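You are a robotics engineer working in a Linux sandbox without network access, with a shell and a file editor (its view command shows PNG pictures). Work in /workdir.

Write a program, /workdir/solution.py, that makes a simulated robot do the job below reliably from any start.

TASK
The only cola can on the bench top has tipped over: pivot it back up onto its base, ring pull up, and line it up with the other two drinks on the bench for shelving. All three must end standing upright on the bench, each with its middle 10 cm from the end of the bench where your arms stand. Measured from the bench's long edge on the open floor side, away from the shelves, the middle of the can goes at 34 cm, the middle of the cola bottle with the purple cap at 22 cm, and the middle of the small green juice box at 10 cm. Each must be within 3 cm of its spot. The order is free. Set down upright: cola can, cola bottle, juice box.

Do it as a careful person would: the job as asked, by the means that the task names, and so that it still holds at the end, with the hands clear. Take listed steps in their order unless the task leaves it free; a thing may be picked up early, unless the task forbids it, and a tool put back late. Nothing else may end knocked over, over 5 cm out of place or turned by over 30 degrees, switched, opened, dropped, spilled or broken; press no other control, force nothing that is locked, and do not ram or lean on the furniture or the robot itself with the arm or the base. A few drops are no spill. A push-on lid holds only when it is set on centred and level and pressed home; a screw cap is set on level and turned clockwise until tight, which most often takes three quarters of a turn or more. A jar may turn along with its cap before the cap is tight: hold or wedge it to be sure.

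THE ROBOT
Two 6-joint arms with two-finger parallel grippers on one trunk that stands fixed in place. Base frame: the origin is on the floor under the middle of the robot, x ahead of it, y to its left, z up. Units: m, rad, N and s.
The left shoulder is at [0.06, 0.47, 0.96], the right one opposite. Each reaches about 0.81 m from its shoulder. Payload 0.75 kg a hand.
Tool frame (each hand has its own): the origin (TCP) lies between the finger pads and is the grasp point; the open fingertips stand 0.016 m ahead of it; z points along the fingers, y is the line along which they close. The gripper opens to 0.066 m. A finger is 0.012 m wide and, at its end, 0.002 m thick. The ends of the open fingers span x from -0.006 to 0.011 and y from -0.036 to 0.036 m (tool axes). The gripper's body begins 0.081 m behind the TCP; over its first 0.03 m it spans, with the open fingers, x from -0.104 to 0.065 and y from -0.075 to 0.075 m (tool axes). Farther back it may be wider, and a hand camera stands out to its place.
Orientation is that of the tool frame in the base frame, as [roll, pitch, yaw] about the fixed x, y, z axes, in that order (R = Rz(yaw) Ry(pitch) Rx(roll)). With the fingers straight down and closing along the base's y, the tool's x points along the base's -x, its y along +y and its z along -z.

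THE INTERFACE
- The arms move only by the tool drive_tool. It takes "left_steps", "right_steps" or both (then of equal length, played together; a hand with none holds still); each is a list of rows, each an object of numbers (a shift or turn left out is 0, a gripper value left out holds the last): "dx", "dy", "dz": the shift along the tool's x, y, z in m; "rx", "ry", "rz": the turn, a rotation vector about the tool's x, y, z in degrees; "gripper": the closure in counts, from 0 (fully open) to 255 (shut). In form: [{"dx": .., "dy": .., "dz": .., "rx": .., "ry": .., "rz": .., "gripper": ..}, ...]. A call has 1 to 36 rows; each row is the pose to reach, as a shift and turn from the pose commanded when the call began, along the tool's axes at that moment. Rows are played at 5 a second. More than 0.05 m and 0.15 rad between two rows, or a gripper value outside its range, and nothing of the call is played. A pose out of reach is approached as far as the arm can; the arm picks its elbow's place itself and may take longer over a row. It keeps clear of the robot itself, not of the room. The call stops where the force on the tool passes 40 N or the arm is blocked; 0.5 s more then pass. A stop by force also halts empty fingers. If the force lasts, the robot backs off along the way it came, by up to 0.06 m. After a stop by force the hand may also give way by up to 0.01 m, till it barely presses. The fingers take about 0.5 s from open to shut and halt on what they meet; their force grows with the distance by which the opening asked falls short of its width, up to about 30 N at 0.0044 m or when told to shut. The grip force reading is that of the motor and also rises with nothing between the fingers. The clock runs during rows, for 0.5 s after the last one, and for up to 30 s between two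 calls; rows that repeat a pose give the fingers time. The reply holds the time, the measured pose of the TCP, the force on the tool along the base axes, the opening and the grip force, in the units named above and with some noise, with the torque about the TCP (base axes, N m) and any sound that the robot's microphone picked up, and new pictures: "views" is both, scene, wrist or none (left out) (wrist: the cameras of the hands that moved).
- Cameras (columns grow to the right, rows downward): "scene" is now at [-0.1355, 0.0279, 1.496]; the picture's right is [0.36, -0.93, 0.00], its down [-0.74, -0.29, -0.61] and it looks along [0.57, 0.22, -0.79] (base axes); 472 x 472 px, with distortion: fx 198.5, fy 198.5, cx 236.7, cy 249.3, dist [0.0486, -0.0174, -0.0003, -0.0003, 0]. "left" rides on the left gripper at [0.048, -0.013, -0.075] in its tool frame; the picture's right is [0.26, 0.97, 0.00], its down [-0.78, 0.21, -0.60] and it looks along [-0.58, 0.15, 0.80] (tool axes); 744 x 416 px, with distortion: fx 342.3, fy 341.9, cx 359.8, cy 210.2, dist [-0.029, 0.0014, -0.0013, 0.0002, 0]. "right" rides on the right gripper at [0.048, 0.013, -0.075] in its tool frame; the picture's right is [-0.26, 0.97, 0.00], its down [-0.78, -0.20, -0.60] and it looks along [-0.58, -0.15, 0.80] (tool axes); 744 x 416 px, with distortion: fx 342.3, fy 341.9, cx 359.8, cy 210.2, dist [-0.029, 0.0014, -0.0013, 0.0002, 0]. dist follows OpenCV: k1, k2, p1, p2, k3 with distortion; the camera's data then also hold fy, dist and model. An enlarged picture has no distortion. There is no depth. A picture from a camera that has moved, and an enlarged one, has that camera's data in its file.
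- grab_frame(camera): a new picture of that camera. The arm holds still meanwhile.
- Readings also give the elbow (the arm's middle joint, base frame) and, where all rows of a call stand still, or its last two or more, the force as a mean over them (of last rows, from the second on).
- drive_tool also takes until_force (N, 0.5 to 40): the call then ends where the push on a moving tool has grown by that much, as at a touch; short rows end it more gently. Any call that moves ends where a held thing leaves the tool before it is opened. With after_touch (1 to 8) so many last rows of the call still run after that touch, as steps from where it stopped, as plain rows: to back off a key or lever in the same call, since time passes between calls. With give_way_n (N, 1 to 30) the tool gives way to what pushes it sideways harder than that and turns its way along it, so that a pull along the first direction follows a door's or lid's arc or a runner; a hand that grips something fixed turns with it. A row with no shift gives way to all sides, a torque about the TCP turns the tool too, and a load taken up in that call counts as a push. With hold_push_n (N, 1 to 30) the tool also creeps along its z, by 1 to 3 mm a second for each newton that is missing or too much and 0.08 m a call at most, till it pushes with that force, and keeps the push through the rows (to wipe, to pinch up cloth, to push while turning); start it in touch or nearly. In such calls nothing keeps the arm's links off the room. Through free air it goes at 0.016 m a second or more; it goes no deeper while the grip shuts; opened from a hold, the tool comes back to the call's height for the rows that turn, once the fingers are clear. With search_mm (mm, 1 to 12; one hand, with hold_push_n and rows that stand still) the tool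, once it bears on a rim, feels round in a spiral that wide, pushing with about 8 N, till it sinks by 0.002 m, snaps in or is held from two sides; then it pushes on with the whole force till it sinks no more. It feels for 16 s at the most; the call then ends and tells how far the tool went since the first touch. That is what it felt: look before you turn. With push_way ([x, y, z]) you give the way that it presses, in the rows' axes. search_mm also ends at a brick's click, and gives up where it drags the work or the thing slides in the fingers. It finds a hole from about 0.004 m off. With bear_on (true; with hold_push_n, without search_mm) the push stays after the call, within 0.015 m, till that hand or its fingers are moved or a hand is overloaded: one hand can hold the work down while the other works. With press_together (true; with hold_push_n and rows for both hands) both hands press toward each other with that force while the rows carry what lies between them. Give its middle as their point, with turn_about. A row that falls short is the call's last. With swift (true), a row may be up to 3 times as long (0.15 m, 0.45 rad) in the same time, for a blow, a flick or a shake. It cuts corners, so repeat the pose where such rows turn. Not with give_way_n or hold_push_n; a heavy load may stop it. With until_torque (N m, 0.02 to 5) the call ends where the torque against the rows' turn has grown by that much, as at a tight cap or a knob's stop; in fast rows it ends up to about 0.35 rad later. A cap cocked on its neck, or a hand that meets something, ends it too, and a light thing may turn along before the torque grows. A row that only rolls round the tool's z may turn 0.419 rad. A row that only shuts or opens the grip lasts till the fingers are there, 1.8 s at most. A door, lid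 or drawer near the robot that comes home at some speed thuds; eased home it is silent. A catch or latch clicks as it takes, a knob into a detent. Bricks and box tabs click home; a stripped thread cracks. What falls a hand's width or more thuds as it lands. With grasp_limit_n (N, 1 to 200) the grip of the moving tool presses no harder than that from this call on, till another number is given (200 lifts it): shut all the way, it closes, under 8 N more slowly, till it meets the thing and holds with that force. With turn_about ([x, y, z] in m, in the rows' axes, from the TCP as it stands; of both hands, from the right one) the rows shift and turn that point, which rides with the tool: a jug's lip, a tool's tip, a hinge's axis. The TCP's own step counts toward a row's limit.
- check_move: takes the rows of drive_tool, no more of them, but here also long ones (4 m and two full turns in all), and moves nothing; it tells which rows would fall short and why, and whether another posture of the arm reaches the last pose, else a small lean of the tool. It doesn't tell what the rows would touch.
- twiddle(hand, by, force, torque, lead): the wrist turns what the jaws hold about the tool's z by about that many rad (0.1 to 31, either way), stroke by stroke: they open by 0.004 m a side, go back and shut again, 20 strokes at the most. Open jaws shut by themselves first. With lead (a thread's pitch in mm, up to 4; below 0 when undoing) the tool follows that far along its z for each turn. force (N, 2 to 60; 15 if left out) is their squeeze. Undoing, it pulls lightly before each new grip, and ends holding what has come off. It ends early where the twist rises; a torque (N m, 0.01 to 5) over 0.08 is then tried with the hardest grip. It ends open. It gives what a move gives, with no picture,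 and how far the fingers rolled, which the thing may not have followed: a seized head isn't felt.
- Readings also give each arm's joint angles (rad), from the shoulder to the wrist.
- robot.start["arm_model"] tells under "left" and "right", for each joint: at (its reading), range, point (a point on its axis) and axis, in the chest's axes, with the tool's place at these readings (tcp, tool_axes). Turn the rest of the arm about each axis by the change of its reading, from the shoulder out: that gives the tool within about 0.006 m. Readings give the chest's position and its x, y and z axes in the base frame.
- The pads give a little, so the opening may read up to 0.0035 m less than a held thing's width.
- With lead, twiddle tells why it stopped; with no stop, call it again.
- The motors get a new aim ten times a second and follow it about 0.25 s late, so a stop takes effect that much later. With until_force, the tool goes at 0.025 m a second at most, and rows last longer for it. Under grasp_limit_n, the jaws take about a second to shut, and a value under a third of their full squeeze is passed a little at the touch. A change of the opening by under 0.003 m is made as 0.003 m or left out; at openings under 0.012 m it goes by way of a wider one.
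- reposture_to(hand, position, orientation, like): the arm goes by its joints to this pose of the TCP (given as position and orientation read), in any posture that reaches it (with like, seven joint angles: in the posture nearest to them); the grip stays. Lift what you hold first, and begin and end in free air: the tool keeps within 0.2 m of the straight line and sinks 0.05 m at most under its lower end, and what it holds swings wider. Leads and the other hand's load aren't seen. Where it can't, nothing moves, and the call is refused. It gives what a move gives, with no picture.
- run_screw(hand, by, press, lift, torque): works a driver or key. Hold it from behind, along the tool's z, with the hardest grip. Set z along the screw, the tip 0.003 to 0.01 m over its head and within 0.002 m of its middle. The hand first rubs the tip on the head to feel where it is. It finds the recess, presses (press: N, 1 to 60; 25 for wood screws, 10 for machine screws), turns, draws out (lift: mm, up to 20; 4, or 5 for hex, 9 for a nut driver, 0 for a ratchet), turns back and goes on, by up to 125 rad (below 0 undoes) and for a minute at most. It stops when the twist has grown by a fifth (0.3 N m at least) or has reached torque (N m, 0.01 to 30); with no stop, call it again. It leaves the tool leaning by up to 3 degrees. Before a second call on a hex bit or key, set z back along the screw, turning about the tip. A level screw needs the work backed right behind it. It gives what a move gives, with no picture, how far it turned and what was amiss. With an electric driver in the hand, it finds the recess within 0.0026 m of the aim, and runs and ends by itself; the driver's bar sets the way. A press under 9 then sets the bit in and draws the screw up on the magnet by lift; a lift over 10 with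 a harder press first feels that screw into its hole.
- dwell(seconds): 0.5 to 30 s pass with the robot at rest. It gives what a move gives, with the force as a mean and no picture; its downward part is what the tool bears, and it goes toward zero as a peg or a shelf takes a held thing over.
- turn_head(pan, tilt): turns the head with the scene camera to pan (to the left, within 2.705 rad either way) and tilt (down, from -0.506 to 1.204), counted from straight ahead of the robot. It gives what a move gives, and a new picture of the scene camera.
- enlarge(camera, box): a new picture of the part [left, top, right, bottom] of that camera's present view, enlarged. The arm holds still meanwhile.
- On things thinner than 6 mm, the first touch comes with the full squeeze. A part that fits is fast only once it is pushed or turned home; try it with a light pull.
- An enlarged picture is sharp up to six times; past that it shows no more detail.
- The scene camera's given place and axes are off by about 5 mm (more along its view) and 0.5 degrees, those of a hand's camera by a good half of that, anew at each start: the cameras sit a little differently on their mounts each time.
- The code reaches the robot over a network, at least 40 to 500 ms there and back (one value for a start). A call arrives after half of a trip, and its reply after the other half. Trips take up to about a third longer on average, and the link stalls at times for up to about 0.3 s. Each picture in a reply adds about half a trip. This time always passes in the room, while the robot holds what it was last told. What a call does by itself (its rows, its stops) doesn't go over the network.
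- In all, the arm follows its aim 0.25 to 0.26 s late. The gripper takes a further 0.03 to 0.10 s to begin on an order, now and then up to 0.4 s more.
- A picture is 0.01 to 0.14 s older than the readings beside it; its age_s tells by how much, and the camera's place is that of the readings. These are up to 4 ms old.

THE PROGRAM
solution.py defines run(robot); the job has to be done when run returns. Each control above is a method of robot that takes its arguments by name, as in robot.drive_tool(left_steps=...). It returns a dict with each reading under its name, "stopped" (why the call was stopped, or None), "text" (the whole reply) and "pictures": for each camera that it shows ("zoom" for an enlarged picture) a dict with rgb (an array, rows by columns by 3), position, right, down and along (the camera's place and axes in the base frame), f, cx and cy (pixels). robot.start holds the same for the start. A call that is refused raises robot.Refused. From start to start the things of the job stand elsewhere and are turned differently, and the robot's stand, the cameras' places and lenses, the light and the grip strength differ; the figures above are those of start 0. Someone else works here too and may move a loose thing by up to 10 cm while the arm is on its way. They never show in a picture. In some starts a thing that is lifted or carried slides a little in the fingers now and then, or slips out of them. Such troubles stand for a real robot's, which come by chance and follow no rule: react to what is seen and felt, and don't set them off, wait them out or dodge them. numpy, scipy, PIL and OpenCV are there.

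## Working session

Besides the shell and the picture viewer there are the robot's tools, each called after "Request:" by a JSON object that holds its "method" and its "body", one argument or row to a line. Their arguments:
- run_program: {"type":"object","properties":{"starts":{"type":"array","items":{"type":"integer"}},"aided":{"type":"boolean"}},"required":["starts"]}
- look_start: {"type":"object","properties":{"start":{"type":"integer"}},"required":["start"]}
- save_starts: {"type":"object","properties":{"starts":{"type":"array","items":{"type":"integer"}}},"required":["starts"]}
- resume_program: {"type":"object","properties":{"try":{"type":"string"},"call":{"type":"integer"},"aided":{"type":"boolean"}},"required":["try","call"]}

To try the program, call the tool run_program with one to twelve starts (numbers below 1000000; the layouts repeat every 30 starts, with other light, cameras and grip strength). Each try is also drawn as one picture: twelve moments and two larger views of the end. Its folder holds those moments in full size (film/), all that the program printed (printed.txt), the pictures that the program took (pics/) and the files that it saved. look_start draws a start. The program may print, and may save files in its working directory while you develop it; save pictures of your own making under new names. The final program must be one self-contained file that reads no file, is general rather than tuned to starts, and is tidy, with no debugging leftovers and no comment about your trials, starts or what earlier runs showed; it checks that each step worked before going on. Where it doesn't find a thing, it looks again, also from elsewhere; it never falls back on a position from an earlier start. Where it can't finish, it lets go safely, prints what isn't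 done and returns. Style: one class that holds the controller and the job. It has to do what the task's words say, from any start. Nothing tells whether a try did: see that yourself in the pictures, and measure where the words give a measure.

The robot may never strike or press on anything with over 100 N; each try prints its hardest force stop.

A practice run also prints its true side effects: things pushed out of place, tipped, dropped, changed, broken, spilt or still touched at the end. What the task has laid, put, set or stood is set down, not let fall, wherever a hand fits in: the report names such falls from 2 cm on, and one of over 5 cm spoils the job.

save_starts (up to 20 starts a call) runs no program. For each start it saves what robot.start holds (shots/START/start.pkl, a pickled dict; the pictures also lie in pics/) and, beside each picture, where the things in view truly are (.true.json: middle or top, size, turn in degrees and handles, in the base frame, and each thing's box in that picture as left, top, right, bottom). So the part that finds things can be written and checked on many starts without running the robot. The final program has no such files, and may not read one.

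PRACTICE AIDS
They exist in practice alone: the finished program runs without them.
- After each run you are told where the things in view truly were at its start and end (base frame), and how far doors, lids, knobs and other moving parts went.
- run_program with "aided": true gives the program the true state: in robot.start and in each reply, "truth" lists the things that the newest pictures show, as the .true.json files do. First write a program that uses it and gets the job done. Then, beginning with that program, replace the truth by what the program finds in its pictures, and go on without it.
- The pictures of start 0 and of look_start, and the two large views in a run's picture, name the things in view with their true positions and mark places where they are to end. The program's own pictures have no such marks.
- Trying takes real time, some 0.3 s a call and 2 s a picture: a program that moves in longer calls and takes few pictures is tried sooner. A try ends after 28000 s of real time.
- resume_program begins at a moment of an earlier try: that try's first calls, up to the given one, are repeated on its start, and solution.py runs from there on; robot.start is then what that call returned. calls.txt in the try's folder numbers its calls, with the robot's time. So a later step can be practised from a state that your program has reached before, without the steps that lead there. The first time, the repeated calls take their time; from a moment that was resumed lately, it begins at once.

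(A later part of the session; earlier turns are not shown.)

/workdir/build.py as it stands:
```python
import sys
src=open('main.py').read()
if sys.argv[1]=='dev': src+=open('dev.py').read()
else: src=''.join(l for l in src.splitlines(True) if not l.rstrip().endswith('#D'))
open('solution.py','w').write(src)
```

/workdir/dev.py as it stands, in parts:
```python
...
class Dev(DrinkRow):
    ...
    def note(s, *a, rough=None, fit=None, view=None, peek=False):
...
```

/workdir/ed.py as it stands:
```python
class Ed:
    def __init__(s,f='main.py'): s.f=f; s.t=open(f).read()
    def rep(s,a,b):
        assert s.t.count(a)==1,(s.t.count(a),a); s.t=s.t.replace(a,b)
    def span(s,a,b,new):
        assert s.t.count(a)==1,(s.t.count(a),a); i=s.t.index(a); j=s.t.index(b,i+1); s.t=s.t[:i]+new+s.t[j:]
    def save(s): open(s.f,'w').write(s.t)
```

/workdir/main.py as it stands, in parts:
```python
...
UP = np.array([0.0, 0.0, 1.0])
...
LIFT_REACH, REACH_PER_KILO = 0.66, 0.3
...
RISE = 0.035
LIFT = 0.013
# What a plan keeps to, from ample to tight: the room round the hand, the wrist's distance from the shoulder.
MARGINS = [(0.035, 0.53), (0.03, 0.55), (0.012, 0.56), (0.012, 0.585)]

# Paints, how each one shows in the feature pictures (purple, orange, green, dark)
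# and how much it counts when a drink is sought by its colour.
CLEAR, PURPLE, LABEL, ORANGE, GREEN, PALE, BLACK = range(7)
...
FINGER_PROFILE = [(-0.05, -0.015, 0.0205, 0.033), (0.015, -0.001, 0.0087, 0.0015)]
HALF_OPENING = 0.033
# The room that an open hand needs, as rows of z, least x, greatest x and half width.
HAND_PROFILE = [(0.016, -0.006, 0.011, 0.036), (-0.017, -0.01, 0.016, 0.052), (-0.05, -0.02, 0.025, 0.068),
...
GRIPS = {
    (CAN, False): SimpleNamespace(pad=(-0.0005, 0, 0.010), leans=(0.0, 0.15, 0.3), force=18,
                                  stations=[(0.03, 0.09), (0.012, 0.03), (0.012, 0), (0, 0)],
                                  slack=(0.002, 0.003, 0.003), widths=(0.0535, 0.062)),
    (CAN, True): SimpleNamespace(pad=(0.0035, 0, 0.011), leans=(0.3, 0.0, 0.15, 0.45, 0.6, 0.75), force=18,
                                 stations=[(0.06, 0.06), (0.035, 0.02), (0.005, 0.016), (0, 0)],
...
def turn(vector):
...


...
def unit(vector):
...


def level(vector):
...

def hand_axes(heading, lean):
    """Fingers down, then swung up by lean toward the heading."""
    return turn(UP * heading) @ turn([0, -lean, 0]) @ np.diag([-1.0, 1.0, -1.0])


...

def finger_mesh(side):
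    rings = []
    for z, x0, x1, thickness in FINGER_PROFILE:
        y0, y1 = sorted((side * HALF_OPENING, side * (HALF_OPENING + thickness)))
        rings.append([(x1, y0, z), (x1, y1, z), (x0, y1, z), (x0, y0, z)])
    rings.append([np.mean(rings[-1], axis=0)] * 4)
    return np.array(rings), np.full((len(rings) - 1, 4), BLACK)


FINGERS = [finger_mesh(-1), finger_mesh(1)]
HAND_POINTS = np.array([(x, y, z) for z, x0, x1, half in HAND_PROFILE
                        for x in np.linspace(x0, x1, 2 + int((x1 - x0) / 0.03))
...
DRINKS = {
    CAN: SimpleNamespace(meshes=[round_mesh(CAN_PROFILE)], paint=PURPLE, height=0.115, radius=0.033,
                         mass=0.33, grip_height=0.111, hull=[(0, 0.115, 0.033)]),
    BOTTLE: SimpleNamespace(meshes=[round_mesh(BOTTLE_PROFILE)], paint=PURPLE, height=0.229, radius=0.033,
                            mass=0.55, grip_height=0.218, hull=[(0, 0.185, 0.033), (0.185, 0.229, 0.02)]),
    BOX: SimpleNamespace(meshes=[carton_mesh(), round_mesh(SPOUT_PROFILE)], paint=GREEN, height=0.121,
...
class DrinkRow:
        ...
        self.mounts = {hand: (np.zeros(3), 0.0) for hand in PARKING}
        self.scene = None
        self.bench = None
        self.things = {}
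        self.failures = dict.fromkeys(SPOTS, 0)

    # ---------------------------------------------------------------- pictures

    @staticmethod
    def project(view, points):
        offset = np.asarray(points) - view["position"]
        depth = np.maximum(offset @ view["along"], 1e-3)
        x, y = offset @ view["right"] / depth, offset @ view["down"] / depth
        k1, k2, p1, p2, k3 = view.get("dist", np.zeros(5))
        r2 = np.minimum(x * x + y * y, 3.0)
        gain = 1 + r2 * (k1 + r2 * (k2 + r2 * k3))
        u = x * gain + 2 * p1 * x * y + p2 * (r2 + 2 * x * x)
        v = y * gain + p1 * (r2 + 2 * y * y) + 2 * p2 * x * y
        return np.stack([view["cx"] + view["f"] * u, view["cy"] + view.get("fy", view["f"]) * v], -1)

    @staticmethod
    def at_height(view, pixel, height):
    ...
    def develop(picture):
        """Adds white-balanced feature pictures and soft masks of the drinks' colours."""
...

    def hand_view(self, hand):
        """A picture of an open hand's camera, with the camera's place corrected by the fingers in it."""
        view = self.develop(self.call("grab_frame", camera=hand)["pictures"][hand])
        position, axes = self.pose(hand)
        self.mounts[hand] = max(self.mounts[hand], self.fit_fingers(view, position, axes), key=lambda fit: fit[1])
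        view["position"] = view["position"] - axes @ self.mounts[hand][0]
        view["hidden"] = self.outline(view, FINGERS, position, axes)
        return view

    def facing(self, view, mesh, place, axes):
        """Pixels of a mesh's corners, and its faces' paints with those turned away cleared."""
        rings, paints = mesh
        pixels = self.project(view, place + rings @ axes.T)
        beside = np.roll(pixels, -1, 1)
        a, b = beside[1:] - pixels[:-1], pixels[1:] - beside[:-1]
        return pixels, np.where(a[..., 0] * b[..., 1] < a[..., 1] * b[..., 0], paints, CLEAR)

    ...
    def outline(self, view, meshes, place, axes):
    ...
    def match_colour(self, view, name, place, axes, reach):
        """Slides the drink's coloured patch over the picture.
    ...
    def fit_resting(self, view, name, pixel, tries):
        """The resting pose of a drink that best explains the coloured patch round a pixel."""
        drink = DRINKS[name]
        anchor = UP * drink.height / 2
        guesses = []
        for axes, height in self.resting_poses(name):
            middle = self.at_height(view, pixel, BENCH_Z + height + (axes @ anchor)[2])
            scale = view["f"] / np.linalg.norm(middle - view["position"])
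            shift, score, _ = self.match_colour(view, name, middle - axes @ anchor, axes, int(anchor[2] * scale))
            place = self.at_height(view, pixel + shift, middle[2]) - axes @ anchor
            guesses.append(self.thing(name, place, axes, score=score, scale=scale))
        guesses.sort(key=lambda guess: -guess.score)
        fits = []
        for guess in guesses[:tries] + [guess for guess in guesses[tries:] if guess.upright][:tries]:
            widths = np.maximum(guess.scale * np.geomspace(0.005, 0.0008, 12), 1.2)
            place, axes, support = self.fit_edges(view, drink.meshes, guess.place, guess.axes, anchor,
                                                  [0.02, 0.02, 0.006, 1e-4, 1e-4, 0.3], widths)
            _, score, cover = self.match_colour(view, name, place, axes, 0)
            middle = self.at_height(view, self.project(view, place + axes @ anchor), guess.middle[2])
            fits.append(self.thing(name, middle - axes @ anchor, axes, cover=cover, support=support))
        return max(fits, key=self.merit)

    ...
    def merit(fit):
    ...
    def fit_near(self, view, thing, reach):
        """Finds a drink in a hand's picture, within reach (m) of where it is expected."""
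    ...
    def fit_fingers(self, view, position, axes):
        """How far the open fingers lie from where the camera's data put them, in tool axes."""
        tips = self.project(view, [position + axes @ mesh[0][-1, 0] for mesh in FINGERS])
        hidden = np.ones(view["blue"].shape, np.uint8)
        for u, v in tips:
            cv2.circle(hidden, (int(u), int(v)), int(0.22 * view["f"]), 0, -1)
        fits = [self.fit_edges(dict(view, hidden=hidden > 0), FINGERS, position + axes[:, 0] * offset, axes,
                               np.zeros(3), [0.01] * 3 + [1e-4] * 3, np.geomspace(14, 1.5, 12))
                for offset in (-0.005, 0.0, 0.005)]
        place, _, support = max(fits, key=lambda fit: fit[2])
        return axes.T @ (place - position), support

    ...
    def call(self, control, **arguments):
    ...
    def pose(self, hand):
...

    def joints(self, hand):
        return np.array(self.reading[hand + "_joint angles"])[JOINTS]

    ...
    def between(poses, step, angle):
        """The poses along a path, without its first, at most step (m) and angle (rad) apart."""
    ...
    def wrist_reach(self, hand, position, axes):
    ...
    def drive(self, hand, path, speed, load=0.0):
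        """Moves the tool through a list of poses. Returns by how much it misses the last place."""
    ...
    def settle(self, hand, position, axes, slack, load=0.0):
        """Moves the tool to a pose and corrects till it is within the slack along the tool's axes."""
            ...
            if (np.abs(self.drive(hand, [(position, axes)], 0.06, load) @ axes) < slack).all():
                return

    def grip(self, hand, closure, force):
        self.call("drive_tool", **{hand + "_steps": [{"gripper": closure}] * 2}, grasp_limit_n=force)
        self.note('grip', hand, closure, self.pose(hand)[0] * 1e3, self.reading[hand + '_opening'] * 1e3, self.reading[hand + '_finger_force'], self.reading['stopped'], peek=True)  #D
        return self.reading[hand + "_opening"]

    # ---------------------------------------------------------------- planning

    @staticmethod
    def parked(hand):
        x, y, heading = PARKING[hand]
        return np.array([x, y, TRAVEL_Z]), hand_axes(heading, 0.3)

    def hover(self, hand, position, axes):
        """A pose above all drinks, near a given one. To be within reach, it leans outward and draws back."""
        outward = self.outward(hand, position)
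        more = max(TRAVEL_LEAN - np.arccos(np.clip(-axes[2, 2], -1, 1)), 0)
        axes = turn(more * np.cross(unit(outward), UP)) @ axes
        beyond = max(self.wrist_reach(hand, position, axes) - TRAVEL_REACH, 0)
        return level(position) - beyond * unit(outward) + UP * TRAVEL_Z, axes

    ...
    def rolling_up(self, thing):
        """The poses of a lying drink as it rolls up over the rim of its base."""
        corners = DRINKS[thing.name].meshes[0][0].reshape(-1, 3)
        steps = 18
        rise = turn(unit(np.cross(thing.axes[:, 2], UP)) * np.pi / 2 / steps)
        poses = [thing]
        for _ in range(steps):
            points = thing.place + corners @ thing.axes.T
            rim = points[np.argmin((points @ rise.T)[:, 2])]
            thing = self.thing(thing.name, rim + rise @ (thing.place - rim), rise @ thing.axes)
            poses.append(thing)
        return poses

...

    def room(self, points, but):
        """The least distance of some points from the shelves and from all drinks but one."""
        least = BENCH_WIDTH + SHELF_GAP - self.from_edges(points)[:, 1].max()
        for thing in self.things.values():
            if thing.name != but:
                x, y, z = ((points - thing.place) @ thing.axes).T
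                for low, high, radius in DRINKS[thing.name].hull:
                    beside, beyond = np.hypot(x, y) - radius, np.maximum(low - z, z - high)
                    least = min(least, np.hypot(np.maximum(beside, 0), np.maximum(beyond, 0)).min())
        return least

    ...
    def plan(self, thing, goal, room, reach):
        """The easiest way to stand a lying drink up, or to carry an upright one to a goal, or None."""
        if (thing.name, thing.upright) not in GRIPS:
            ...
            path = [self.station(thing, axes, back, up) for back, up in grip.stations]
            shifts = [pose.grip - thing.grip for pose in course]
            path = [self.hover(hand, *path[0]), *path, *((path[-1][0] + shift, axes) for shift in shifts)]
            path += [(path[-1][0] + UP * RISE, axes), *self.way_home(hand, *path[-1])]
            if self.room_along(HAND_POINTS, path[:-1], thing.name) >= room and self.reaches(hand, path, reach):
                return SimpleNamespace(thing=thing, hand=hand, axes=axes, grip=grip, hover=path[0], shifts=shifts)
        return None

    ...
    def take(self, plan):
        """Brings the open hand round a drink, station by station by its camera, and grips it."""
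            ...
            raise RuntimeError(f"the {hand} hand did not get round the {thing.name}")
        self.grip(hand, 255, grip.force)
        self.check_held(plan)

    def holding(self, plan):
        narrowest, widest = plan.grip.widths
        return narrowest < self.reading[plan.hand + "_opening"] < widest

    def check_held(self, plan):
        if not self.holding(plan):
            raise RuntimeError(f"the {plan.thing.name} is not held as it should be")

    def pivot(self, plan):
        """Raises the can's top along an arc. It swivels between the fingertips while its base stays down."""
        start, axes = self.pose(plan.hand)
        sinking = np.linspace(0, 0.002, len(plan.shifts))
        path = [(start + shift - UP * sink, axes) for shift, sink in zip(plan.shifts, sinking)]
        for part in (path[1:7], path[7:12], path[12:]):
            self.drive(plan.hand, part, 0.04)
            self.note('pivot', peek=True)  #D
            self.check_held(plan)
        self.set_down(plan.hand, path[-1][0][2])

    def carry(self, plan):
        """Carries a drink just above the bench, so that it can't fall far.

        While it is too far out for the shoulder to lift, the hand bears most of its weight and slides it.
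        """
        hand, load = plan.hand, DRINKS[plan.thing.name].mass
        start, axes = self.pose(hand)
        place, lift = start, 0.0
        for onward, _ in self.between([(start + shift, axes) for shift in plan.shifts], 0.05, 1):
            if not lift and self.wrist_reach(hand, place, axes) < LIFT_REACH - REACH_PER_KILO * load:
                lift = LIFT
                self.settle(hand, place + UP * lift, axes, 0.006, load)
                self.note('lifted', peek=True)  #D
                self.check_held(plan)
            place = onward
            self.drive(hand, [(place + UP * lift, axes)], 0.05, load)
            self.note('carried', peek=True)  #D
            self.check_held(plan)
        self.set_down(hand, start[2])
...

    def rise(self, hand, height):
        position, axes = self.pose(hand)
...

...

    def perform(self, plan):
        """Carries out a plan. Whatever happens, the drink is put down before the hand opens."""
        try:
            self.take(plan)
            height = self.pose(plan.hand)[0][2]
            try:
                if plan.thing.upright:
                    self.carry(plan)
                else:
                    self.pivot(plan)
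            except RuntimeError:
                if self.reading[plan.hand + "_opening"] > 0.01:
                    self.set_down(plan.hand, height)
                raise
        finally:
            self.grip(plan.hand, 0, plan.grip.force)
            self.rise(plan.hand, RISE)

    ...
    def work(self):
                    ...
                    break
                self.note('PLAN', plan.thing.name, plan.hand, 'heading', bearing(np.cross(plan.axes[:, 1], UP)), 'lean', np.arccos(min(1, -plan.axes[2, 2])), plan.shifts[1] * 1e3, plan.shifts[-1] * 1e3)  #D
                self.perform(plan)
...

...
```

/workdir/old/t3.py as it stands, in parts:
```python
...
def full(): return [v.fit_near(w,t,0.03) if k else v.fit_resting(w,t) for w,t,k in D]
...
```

View /workdir/v/a.png

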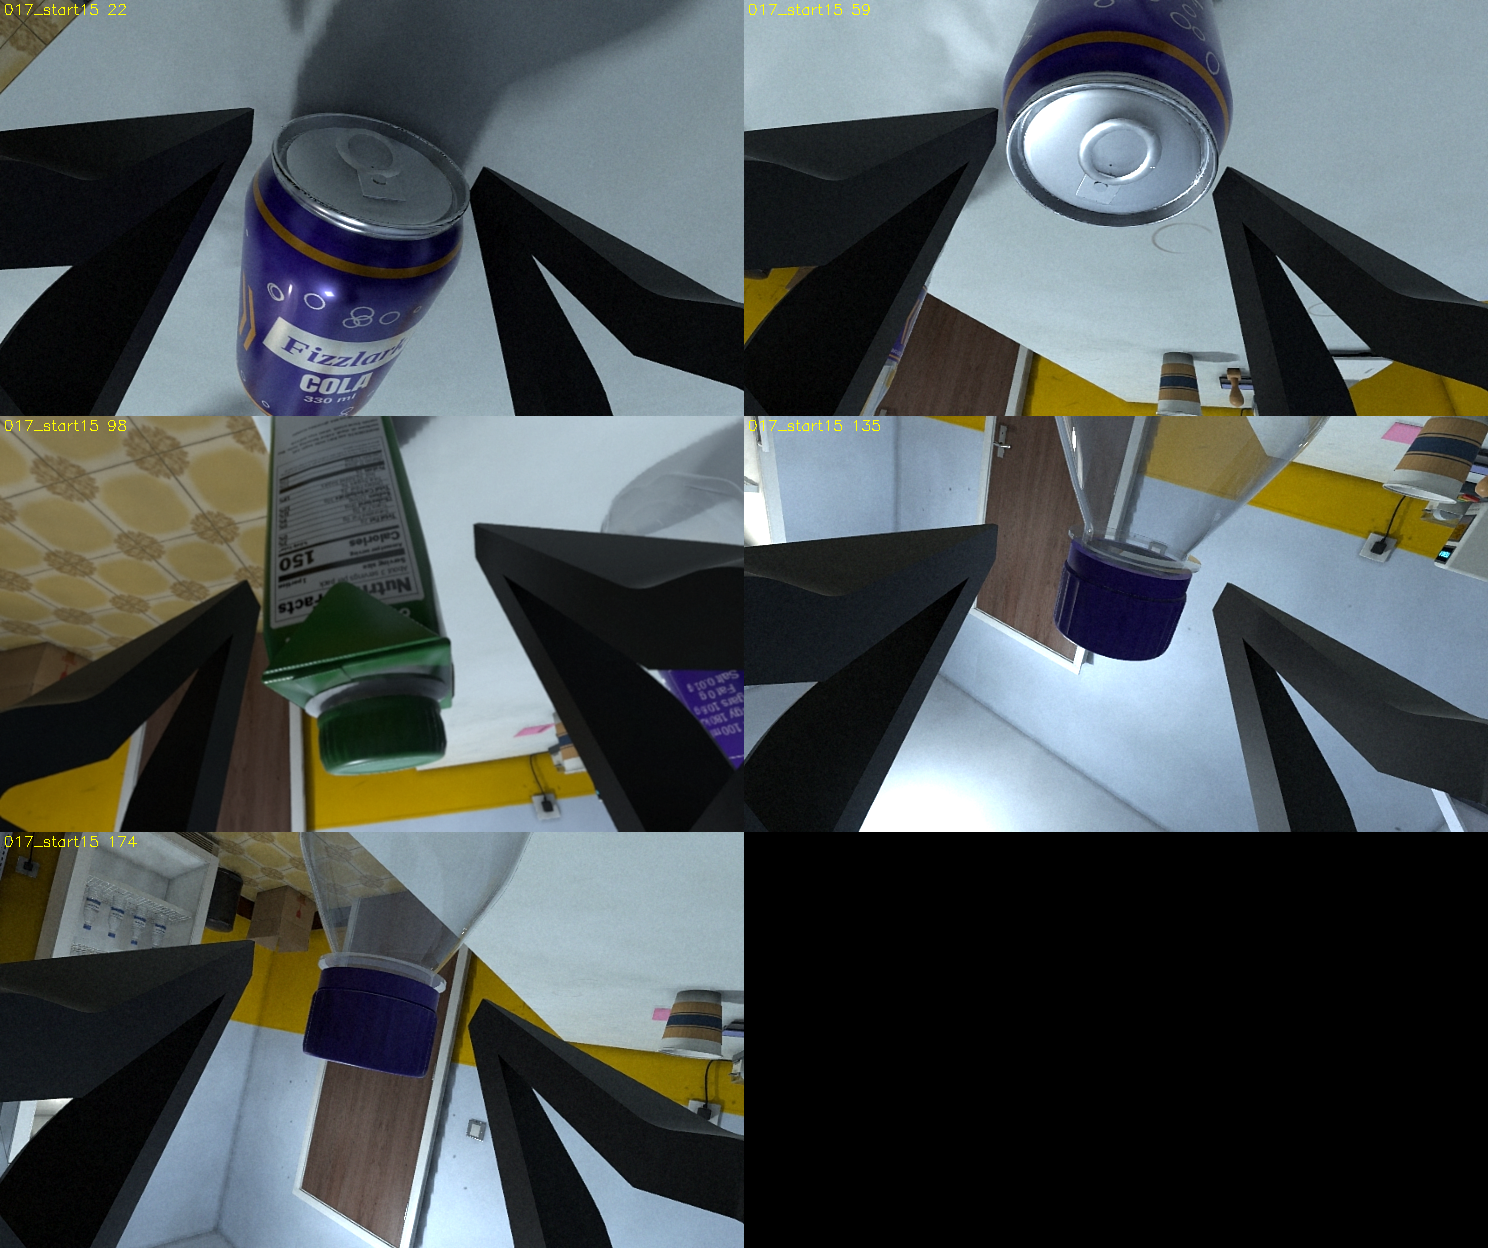

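```bash
cd /workdir && cp main.py old/main_017.py && cat > e1.py <<'EOF'
from ed import Ed
e=Ed()
e.rep('''LIFT = 0.013
''','''LIFT = 0.013
# A carried drink is looked at after each stride, and taken anew if it has slid or leans by more than this.
STRIDE, MAX_SLIDE, MAX_LEAN = 0.028, 0.006, 0.2
UPRIGHT_LEAN = 0.12
''')
e.rep('HALF_OPENING = 0.033\n','FULL_OPENING = 0.066\n')
e.span('def finger_mesh(side):','HAND_POINTS =','''def finger_meshes(opening):
    meshes = []
    for side in (-1, 1):
        rings = []
        for z, x0, x1, thickness in FINGER_PROFILE:
            y0, y1 = sorted((side * opening / 2, side * (opening / 2 + thickness)))
            rings.append([(x1, y0, z), (x1, y1, z), (x0, y1, z), (x0, y0, z)])
        rings.append([np.mean(rings[-1], axis=0)] * 4)
        meshes.append((np.array(rings), np.full((len(rings) - 1, 4), BLACK)))
    return meshes


OPEN_FINGERS = finger_meshes(FULL_OPENING)
''')
e.span('    def hand_view(self, hand):','    def facing(','''    def hand_view(self, hand):
        """A picture of a hand's camera, with the camera's place corrected by where it shows the open fingers."""
        view = self.develop(self.call("grab_frame", camera=hand)["pictures"][hand])
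        position, axes = self.pose(hand)
        if self.opening(hand) > FULL_OPENING - 0.001:
            self.mounts[hand] = max(self.mounts[hand], self.fit_fingers(view, position, axes), key=lambda fit: fit[1])
        view["position"] = view["position"] - axes @ self.mounts[hand][0]
        view["hidden"] = self.outline(view, finger_meshes(self.opening(hand)), position, axes)
        return view

''')
e.rep('for mesh in FINGERS])','for mesh in OPEN_FINGERS])')
e.rep('hidden=hidden > 0), FINGERS, position','hidden=hidden > 0), OPEN_FINGERS, position')
e.rep('''            _, score, cover = self.match_colour(view, name, place, axes, 0)
''','''            _, _, cover = self.match_colour(view, name, place, axes, 0)
''')
e.rep('''    def joints(self, hand):
''','''    def opening(self, hand):
        return self.reading[hand + "_opening"]

    def joints(self, hand):
''')
e.rep('''        return self.reading[hand + "_opening"]

    # ---------------------------------------------------------------- planning''','''
    # ---------------------------------------------------------------- planning''')
e.rep('''def hand_axes(heading, lean):''','''def lean_of(vector):
    return np.arctan2(np.linalg.norm(level(vector)), vector[2])


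def hand_axes(heading, lean):''')
e.rep('np.arccos(np.clip(-axes[2, 2], -1, 1))','lean_of(-axes[:, 2])')
e.rep('''        """The poses of a lying drink as it rolls up over the rim of its base."""
        corners = DRINKS[thing.name].meshes[0][0].reshape(-1, 3)
        steps = 18
        rise = turn(unit(np.cross(thing.axes[:, 2], UP)) * np.pi / 2 / steps)
''','''        """The poses of a lying or leaning drink as it rolls up over the rim of its base."""
        corners = DRINKS[thing.name].meshes[0][0].reshape(-1, 3)
        lean = lean_of(thing.axes[:, 2])
        steps = 1 + int(lean / 0.09)
        rise = turn(unit(np.cross(thing.axes[:, 2], UP)) * lean / steps)
''')
e.rep('''            shifts = [pose.grip - thing.grip for pose in course]
            path = [self.hover(hand, *path[0]), *path, *((path[-1][0] + shift, axes) for shift in shifts)]
''','''            path = [self.hover(hand, *path[0]), *path, *self.following(course, *path[-1])]
''')
e.rep('hover=path[0], shifts=shifts)','hover=path[0], course=course)')
e.rep('''    def room(self, points, but):''','''    @staticmethod
    def following(course, position, axes):
        """The path of a hand that goes along with a drink's grip point, without turning."""
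        return [(position + pose.grip - course[0].grip, axes) for pose in course]

    def room(self, points, but):''')
e.rep("plan.shifts[1] * 1e3, plan.shifts[-1] * 1e3)","(plan.course[1].grip - plan.thing.grip) * 1e3, (plan.course[-1].grip - plan.thing.grip) * 1e3)")
e.span('''        self.grip(hand, 255, grip.force)
        self.check_held(plan)
''','''    def rise(self, hand, height):''','''        self.grip(hand, 255, grip.force)
        if not grip.widths[0] < self.opening(hand) < grip.widths[1]:
            raise RuntimeError(f"the {hand} hand has no good hold on the {thing.name}")
        return self.new_hold(plan, thing)

    def new_hold(self, plan, thing):
        """What is known of a drink that has just been gripped, while it still rests on the bench.

        seat is its grip point in the tool frame, and standing the height of that point when it stands.
        The hand truly points a little off its reading: tare turns what its camera sees back by that much.
        """
        hold = SimpleNamespace(hand=plan.hand, thing=thing, seat=np.array(plan.grip.pad), tare=np.eye(3))
        thing = self.look_in_hand(hold)
        hold.tare = turn(np.cross(thing.axes[:, 2], plan.thing.axes[:, 2]))
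        hold.thing = self.turned(thing, hold.tare)
        hold.first_seat = hold.seat
        hold.standing = (thing.grip + plan.course[-1].grip - plan.thing.grip)[2]
        return hold

    def turned(self, thing, rotation):
        return self.thing(thing.name, thing.grip + rotation @ (thing.place - thing.grip), rotation @ thing.axes)

    def look_in_hand(self, hold):
        """Finds the held drink anew. It has come along with the hand, but may have slid or swivelled."""
        view = self.hand_view(hold.hand)
        position, axes = self.pose(hold.hand)
        thing = hold.thing
        thing = self.thing(thing.name, position + axes @ hold.seat + thing.place - thing.grip, thing.axes)
        fits = {swivel: self.fit_near(view, self.turned(thing, turn(axes[:, 1] * swivel) @ hold.tare.T), 0.02)
                for swivel in (0, -0.2, 0.2, -0.4, 0.4)}
        seen = fits[max(fits, key=lambda swivel: self.merit(fits[swivel]) - 0.1 * abs(swivel))]
        hold.seat = (seen.grip - position) @ axes
        hold.thing = self.turned(seen, hold.tare)
        self.note('held', hold.hand, 'seat', hold.seat * 1e3, 'lean', np.degrees(hold.thing.axes[:2, 2]), np.degrees(lean_of(hold.thing.axes[:, 2])), 'merits', np.array([self.merit(fit) * 100 for fit in fits.values()]), fit=seen, view=view)  #D
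        return hold.thing

    def check_hold(self, hold):
        thing = self.look_in_hand(hold)
        if (np.linalg.norm(hold.seat - hold.first_seat) > MAX_SLIDE or lean_of(thing.axes[:, 2]) > MAX_LEAN
                or self.opening(hold.hand) < GRIPS[thing.name, True].widths[0]):
            raise RuntimeError(f"the {thing.name} has slid in the {hold.hand} hand")

    def pivot(self, hold, course):
        """Raises a drink's top along an arc. It swivels between the fingertips while its base stays down."""
        path = self.following(course, *self.pose(hold.hand))
        for first in range(1, len(path), 6):
            try:
                self.drive(hold.hand, path[first:first + 6], 0.04)
            finally:
                misses = [np.linalg.norm(position - self.pose(hold.hand)[0]) for position, _ in path]
                hold.thing = course[np.argmin(misses)]
            self.note('pivot', peek=True)  #D
            if self.opening(hold.hand) < EMPTY_OPENING:
                raise RuntimeError(f"the {hold.thing.name} has slipped out of the {hold.hand} hand")

    def carry(self, hold, course):
        """Carries a drink just above the bench, so that it can't fall far.

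        While it is too far out for the shoulder to lift, the hand bears most of its weight and slides it.
        """
        hand, load = hold.hand, DRINKS[hold.thing.name].mass
        place, lift = self.pose(hand)[0], 0.0
        for onward, axes in self.between(self.following(course, *self.pose(hand)), STRIDE, 1):
            if not lift and self.wrist_reach(hand, place, axes) < LIFT_REACH - REACH_PER_KILO * load:
                lift = LIFT
                self.settle(hand, place + UP * lift, axes, 0.006, load)
                self.check_hold(hold)
            place = onward
            self.drive(hand, [(place + UP * lift, axes)], 0.05, load)
            self.check_hold(hold)

    def set_down(self, hold):
        """Lowers the hand till the bench bears what it holds, then eases off."""
        hand = hold.hand
        place, axes = self.pose(hand)
        height = hold.standing - (axes @ hold.seat)[2]
        step, pressed = 0.004, 0.0
        for _ in range(12):
            above = self.pose(hand)[0][2] - height
            if above < -2 * step or pressed > (2 if above < step else 5) * step:
                break
            place[2] = height + min(above - step, 0)
            short = self.drive(hand, [(place, axes)], 0.02)[2]
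            pressed = pressed + short if short > step / 2 else 0.0
        self.rise(hand, pressed / 4)

    def stand(self, hold):
        """Leaves the held drink flat on its base: it is righted for as long as it leans, and set down."""
        down = False
        for tries_left in reversed(range(6)):
            if self.opening(hold.hand) < EMPTY_OPENING:
                return
            try:
                thing = self.look_in_hand(hold)
                if tries_left and lean_of(thing.axes[:, 2]) > UPRIGHT_LEAN:
                    down = False
                    self.pivot(hold, self.rolling_up(thing))
                elif down:
                    return
                self.set_down(hold)
                down = True
            except RuntimeError as trouble:
                print(f"Setting the {hold.thing.name} down again, as {trouble}")

''')
e.span('''    def perform(self, plan):''','''        finally:
            self.grip(plan.hand, 0''','''    def perform(self, plan):
        """Carries out a plan. Whatever happens, the drink is put down before the hand opens."""
        try:
            hold = self.take(plan)
            try:
                if plan.thing.upright:
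                    self.carry(hold, plan.course)
                else:
                    self.pivot(hold, plan.course)
            except RuntimeError as trouble:  #D
                self.note('ABORT', trouble)  #D
                raise  #D
            finally:
                self.stand(hold)
''')
e.rep('FULL_OPENING = 0.066\n','FULL_OPENING, EMPTY_OPENING = 0.066, 0.015\n')
e.save()
EOF
python e1.py && python build.py dev && python -c "import solution" && grep -n "shifts\|HALF_OPENING\|FINGERS" main.py t10.py
```

```text
main.py:153:OPEN_FINGERS = finger_meshes(FULL_OPENING)
main.py:428:        tips = self.project(view, [position + axes @ mesh[0][-1, 0] for mesh in OPEN_FINGERS])
main.py:432:        fits = [self.fit_edges(dict(view, hidden=hidden > 0), OPEN_FINGERS, position + axes[:, 0] * offset, axes,
t10.py:24:        out.append('%s %s h%.1f l%.1f%s'%(t.name[-3:] if t.upright else 'piv',p.hand[0],bearing(np.cross(p.axes[:,1],UP)),np.arccos(min(1,-p.axes[2,2])),' b%.0f'%(np.linalg.norm(p.shifts[1])*100) if len(p.shifts)==4 else ''))
t10.py:25:        v.things[t.name]=v.thing(t.name,t.place+p.shifts[-1],t.axes) if t.upright else v.rolling_up(t)[-1]
```

Request:
{"method": "run_program", "body": {
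  "starts": [15,5,6,11,13,14],
  "aided": true
}}

```text
start 15: the program ran to its end; ended at 217 s after 222 calls; force stops 0; side effects: none; picture: runs/018_start15/film.png
truly, at the start (base frame, m): cola can middle [0.403, 0.314, 0.833], turned 45.0 degrees; restocking bench top [1.17, 0.195, 0.8], turned 90.0 degrees; cola bottle middle [0.596, 0.015, 0.913], turned -139.0 degrees; juice box middle [0.51, -0.139, 0.859], turned -177.0 degrees; lid middle [0.51, -0.139, 0.916], turned -177.0 degrees; bottle cap middle [0.596, 0.015, 1.021], turned -139.0 degrees
truly, at the end (base frame, m): cola can middle [0.394, 0.168, 0.858], turned 54.0 degrees; restocking bench top [1.17, 0.195, 0.8], turned 90.0 degrees; cola bottle middle [0.395, 0.048, 0.913], turned -141.0 degrees; juice box middle [0.392, -0.076, 0.859], turned -178.0 degrees; lid middle [0.392, -0.076, 0.916], turned -178.0 degrees; ring pull middle [0.394, 0.167, 0.914], turned to -0.0 degrees (shut 0.0, open 100.0); bottle cap middle [0.395, 0.048, 1.021], turned -141.0 degrees
truly, parts that move: ring pull turns from 0 (shut) to 100 (open) degrees: -0 at the start, -0 to -0 on the way, -0 at the end; left bench drawer slides from 0 (shut) to 380 (open) mm: 0 at the start, 0 to 0 on the way, 0 at the end
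Done: all three drinks stand on their spots.

start 5: the program ran to its end; ended at 208 s after 189 calls; force stops 0; side effects: none; picture: runs/018_start5/film.png
truly, at the start (base frame, m): cola can middle [0.403, 0.364, 0.833], turned 45.0 degrees; restocking bench top [1.17, 0.245, 0.8], turned 90.0 degrees; cola bottle middle [0.594, 0.168, 0.913], turned -16.0 degrees; juice box middle [0.512, -0.038, 0.859], turned -170.0 degrees; lid middle [0.512, -0.038, 0.916], turned -170.0 degrees; bottle cap middle [0.594, 0.168, 1.021], turned -16.0 degrees; left bench drawer middle [0.632, 0.041, 0.681], slid to 0.0 (shut 0.0, open 0.38)
truly, at the end (base frame, m): cola can middle [0.391, 0.221, 0.858], turned 53.0 degrees; restocking bench top [1.17, 0.245, 0.8], turned 90.0 degrees; cola bottle middle [0.387, 0.102, 0.913], turned -11.0 degrees; juice box middle [0.39, -0.016, 0.859], turned -171.0 degrees; ring pull middle [0.392, 0.221, 0.914], turned to -0.0 degrees (shut 0.0, open 100.0); bottle cap middle [0.387, 0.102, 1.021], turned -11.0 degrees; lid middle [0.39, -0.016, 0.916], turned -171.0 degrees
truly, parts that move: left bench drawer slides from 0 (shut) to 380 (open) mm: 0 at the start, 0 to 0 on the way, 0 at the end; ring pull turns from 0 (shut) to 100 (open) degrees: -0 at the start, -0 to -0 on the way, -0 at the end
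Done: all three drinks stand on their spots.

start 6: the program ran to its end; ended at 294 s after 313 calls; force stops 0; side effects: none; picture: runs/018_start6/film.png
truly, at the start (base frame, m): cola can middle [0.403, 0.364, 0.833], turned 45.0 degrees; restocking bench top [1.17, 0.245, 0.8], turned 90.0 degrees; cola bottle middle [0.626, 0.099, 0.913], turned -88.0 degrees; juice box middle [0.464, -0.042, 0.859], turned 73.0 degrees; lid middle [0.464, -0.042, 0.916], turned 73.0 degrees; bottle cap middle [0.626, 0.099, 1.021], turned -88.0 degrees
truly, at the end (base frame, m): cola can middle [0.39, 0.219, 0.858], turned 48.0 degrees; restocking bench top [1.17, 0.245, 0.8], turned 90.0 degrees; cola bottle middle [0.396, 0.103, 0.913], turned -88.0 degrees; juice box middle [0.388, -0.019, 0.859], turned 73.0 degrees; ring pull middle [0.391, 0.218, 0.914], turned to -0.0 degrees (shut 0.0, open 100.0); bottle cap middle [0.396, 0.103, 1.021], turned -88.0 degrees; lid middle [0.388, -0.019, 0.916], turned 73.0 degrees
truly, parts that move: ring pull turns from 0 (shut) to 100 (open) degrees: -0 at the start, -0 to -0 on the way, -0 at the end; left bench drawer slides from 0 (shut) to 380 (open) mm: 0 at the start, 0 to 0 on the way, 0 at the end
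Looking again, as the cola can has slid in the left hand
Looking again, as the left arm stopped in row 2 (left hand): the held thing left the tool; the commanded pose is now the measured one
Looking again, as the left arm stopped in row 2 (left hand): the held thing left the tool; the commanded pose is now the measured one
Looking again, as the left arm stopped in row 2 (left hand): the held thing left the tool; the commanded pose is now the measured one
Done: all three drinks stand on their spots.

start 11: the program ran to its end; ended at 175 s after 188 calls; force stops 1, the hardest at 41 N; side effects: none; picture: runs/018_start11/film.png
truly, at the start (base frame, m): cola can middle [0.403, 0.364, 0.833], turned 45.0 degrees; restocking bench top [1.17, 0.245, 0.8], turned 90.0 degrees; cola bottle middle [0.576, 0.13, 0.913], turned -130.0 degrees; juice box middle [0.477, 0.033, 0.859], turned 113.0 degrees; lid middle [0.477, 0.033, 0.916], turned 113.0 degrees; bottle cap middle [0.576, 0.13, 1.021], turned -130.0 degrees
truly, at the end (base frame, m): cola can middle [0.392, 0.22, 0.858], turned 52.0 degrees; restocking bench top [1.17, 0.245, 0.8], turned 90.0 degrees; cola bottle middle [0.4, 0.106, 0.913], turned -129.0 degrees; juice box middle [0.389, -0.018, 0.859], turned 111.0 degrees; ring pull middle [0.392, 0.219, 0.914], turned to -0.0 degrees (shut 0.0, open 100.0); bottle cap middle [0.4, 0.106, 1.021], turned -129.0 degrees; lid middle [0.389, -0.018, 0.916], turned 111.0 degrees
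truly, parts that move: ring pull turns from 0 (shut) to 100 (open) degrees: -0 at the start, -0 to -0 on the way, -0 at the end; left bench drawer slides from 0 (shut) to 380 (open) mm: 0 at the start, 0 to 0 on the way, 0 at the end
Setting the cola can down again, as the left arm stopped in row 2 (left hand): the force on the tool passed its limit at 41 N (the readings are from after the stop); the commanded pose is now the measured one
Done: all three drinks stand on their spots.

start 13: the program ran to its end; ended at 370 s after 416 calls; force stops 0; side effects: none; picture: runs/018_start13/film.png
truly, at the start (base frame, m): cola can middle [0.403, 0.364, 0.833], turned 45.0 degrees; restocking bench top [1.17, 0.245, 0.8], turned 90.0 degrees; cola bottle middle [0.549, 0.121, 0.913], turned 60.0 degrees; juice box middle [0.498, -0.095, 0.859], turned 104.0 degrees; lid middle [0.498, -0.095, 0.916], turned 104.0 degrees; bottle cap middle [0.549, 0.121, 1.021], turned 60.0 degrees
truly, at the end (base frame, m): cola can middle [0.395, 0.225, 0.858], turned 52.0 degrees; restocking bench top [1.17, 0.245, 0.8], turned 90.0 degrees; cola bottle middle [0.39, 0.102, 0.913], turned 64.0 degrees; juice box middle [0.396, -0.017, 0.859], turned 99.0 degrees; ring pull middle [0.395, 0.224, 0.914], turned to -0.0 degrees (shut 0.0, open 100.0); bottle cap middle [0.39, 0.102, 1.021], turned 64.0 degrees; lid middle [0.396, -0.017, 0.916], turned 99.0 degrees
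truly, parts that move: ring pull turns from 0 (shut) to 100 (open) degrees: -0 at the start, -0 to -0 on the way, -0 at the end; left bench drawer slides from 0 (shut) to 380 (open) mm: 0 at the start, 0 to 0 on the way, 0 at the end
Looking again, as the left arm stopped in row 2 (left hand): the held thing left the tool; the commanded pose is now the measured one
Looking again, as the juice box has slid in the right hand
Looking again, as the cola can has slid in the left hand
Looking again, as the cola can has slid in the left hand
Looking again, as the left arm stopped in row 2 (left hand): the held thing left the tool; the commanded pose is now the measured one
Looking again, as the cola can has slid in the left hand
Looking again, as the left arm stopped in row 2 (left hand): the held thing left the tool; the commanded pose is now the measured one
Done: all three drinks stand on their spots.

start 14: the program ran to its end; ended at 232 s after 195 calls; force stops 0; side effects: none; picture: runs/018_start14/film.png
truly, at the start (base frame, m): cola can middle [0.403, 0.364, 0.833], turned 45.0 degrees; restocking bench top [1.17, 0.245, 0.8], turned 90.0 degrees; cola bottle middle [0.638, 0.1, 0.913], turned -161.0 degrees; juice box middle [0.562, -0.064, 0.859], turned -77.0 degrees; lid middle [0.562, -0.064, 0.916], turned -77.0 degrees; bottle cap middle [0.638, 0.1, 1.021], turned -161.0 degrees
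truly, at the end (base frame, m): cola can middle [0.385, 0.212, 0.858], turned 53.0 degrees; restocking bench top [1.17, 0.245, 0.8], turned 90.0 degrees; cola bottle middle [0.382, 0.098, 0.913], turned -162.0 degrees; juice box middle [0.387, -0.02, 0.859], turned -79.0 degrees; ring pull middle [0.385, 0.212, 0.914], turned to -0.0 degrees (shut 0.0, open 100.0); bottle cap middle [0.382, 0.098, 1.021], turned -162.0 degrees; lid middle [0.387, -0.02, 0.916], turned -79.0 degrees
truly, parts that move: ring pull turns from 0 (shut) to 100 (open) degrees: -0 at the start, -0 to -0 on the way, -0 at the end; left bench drawer slides from 0 (shut) to 380 (open) mm: 0 at the start, 0 to 0 on the way, 0 at the end
Done: all three drinks stand on their spots.
```

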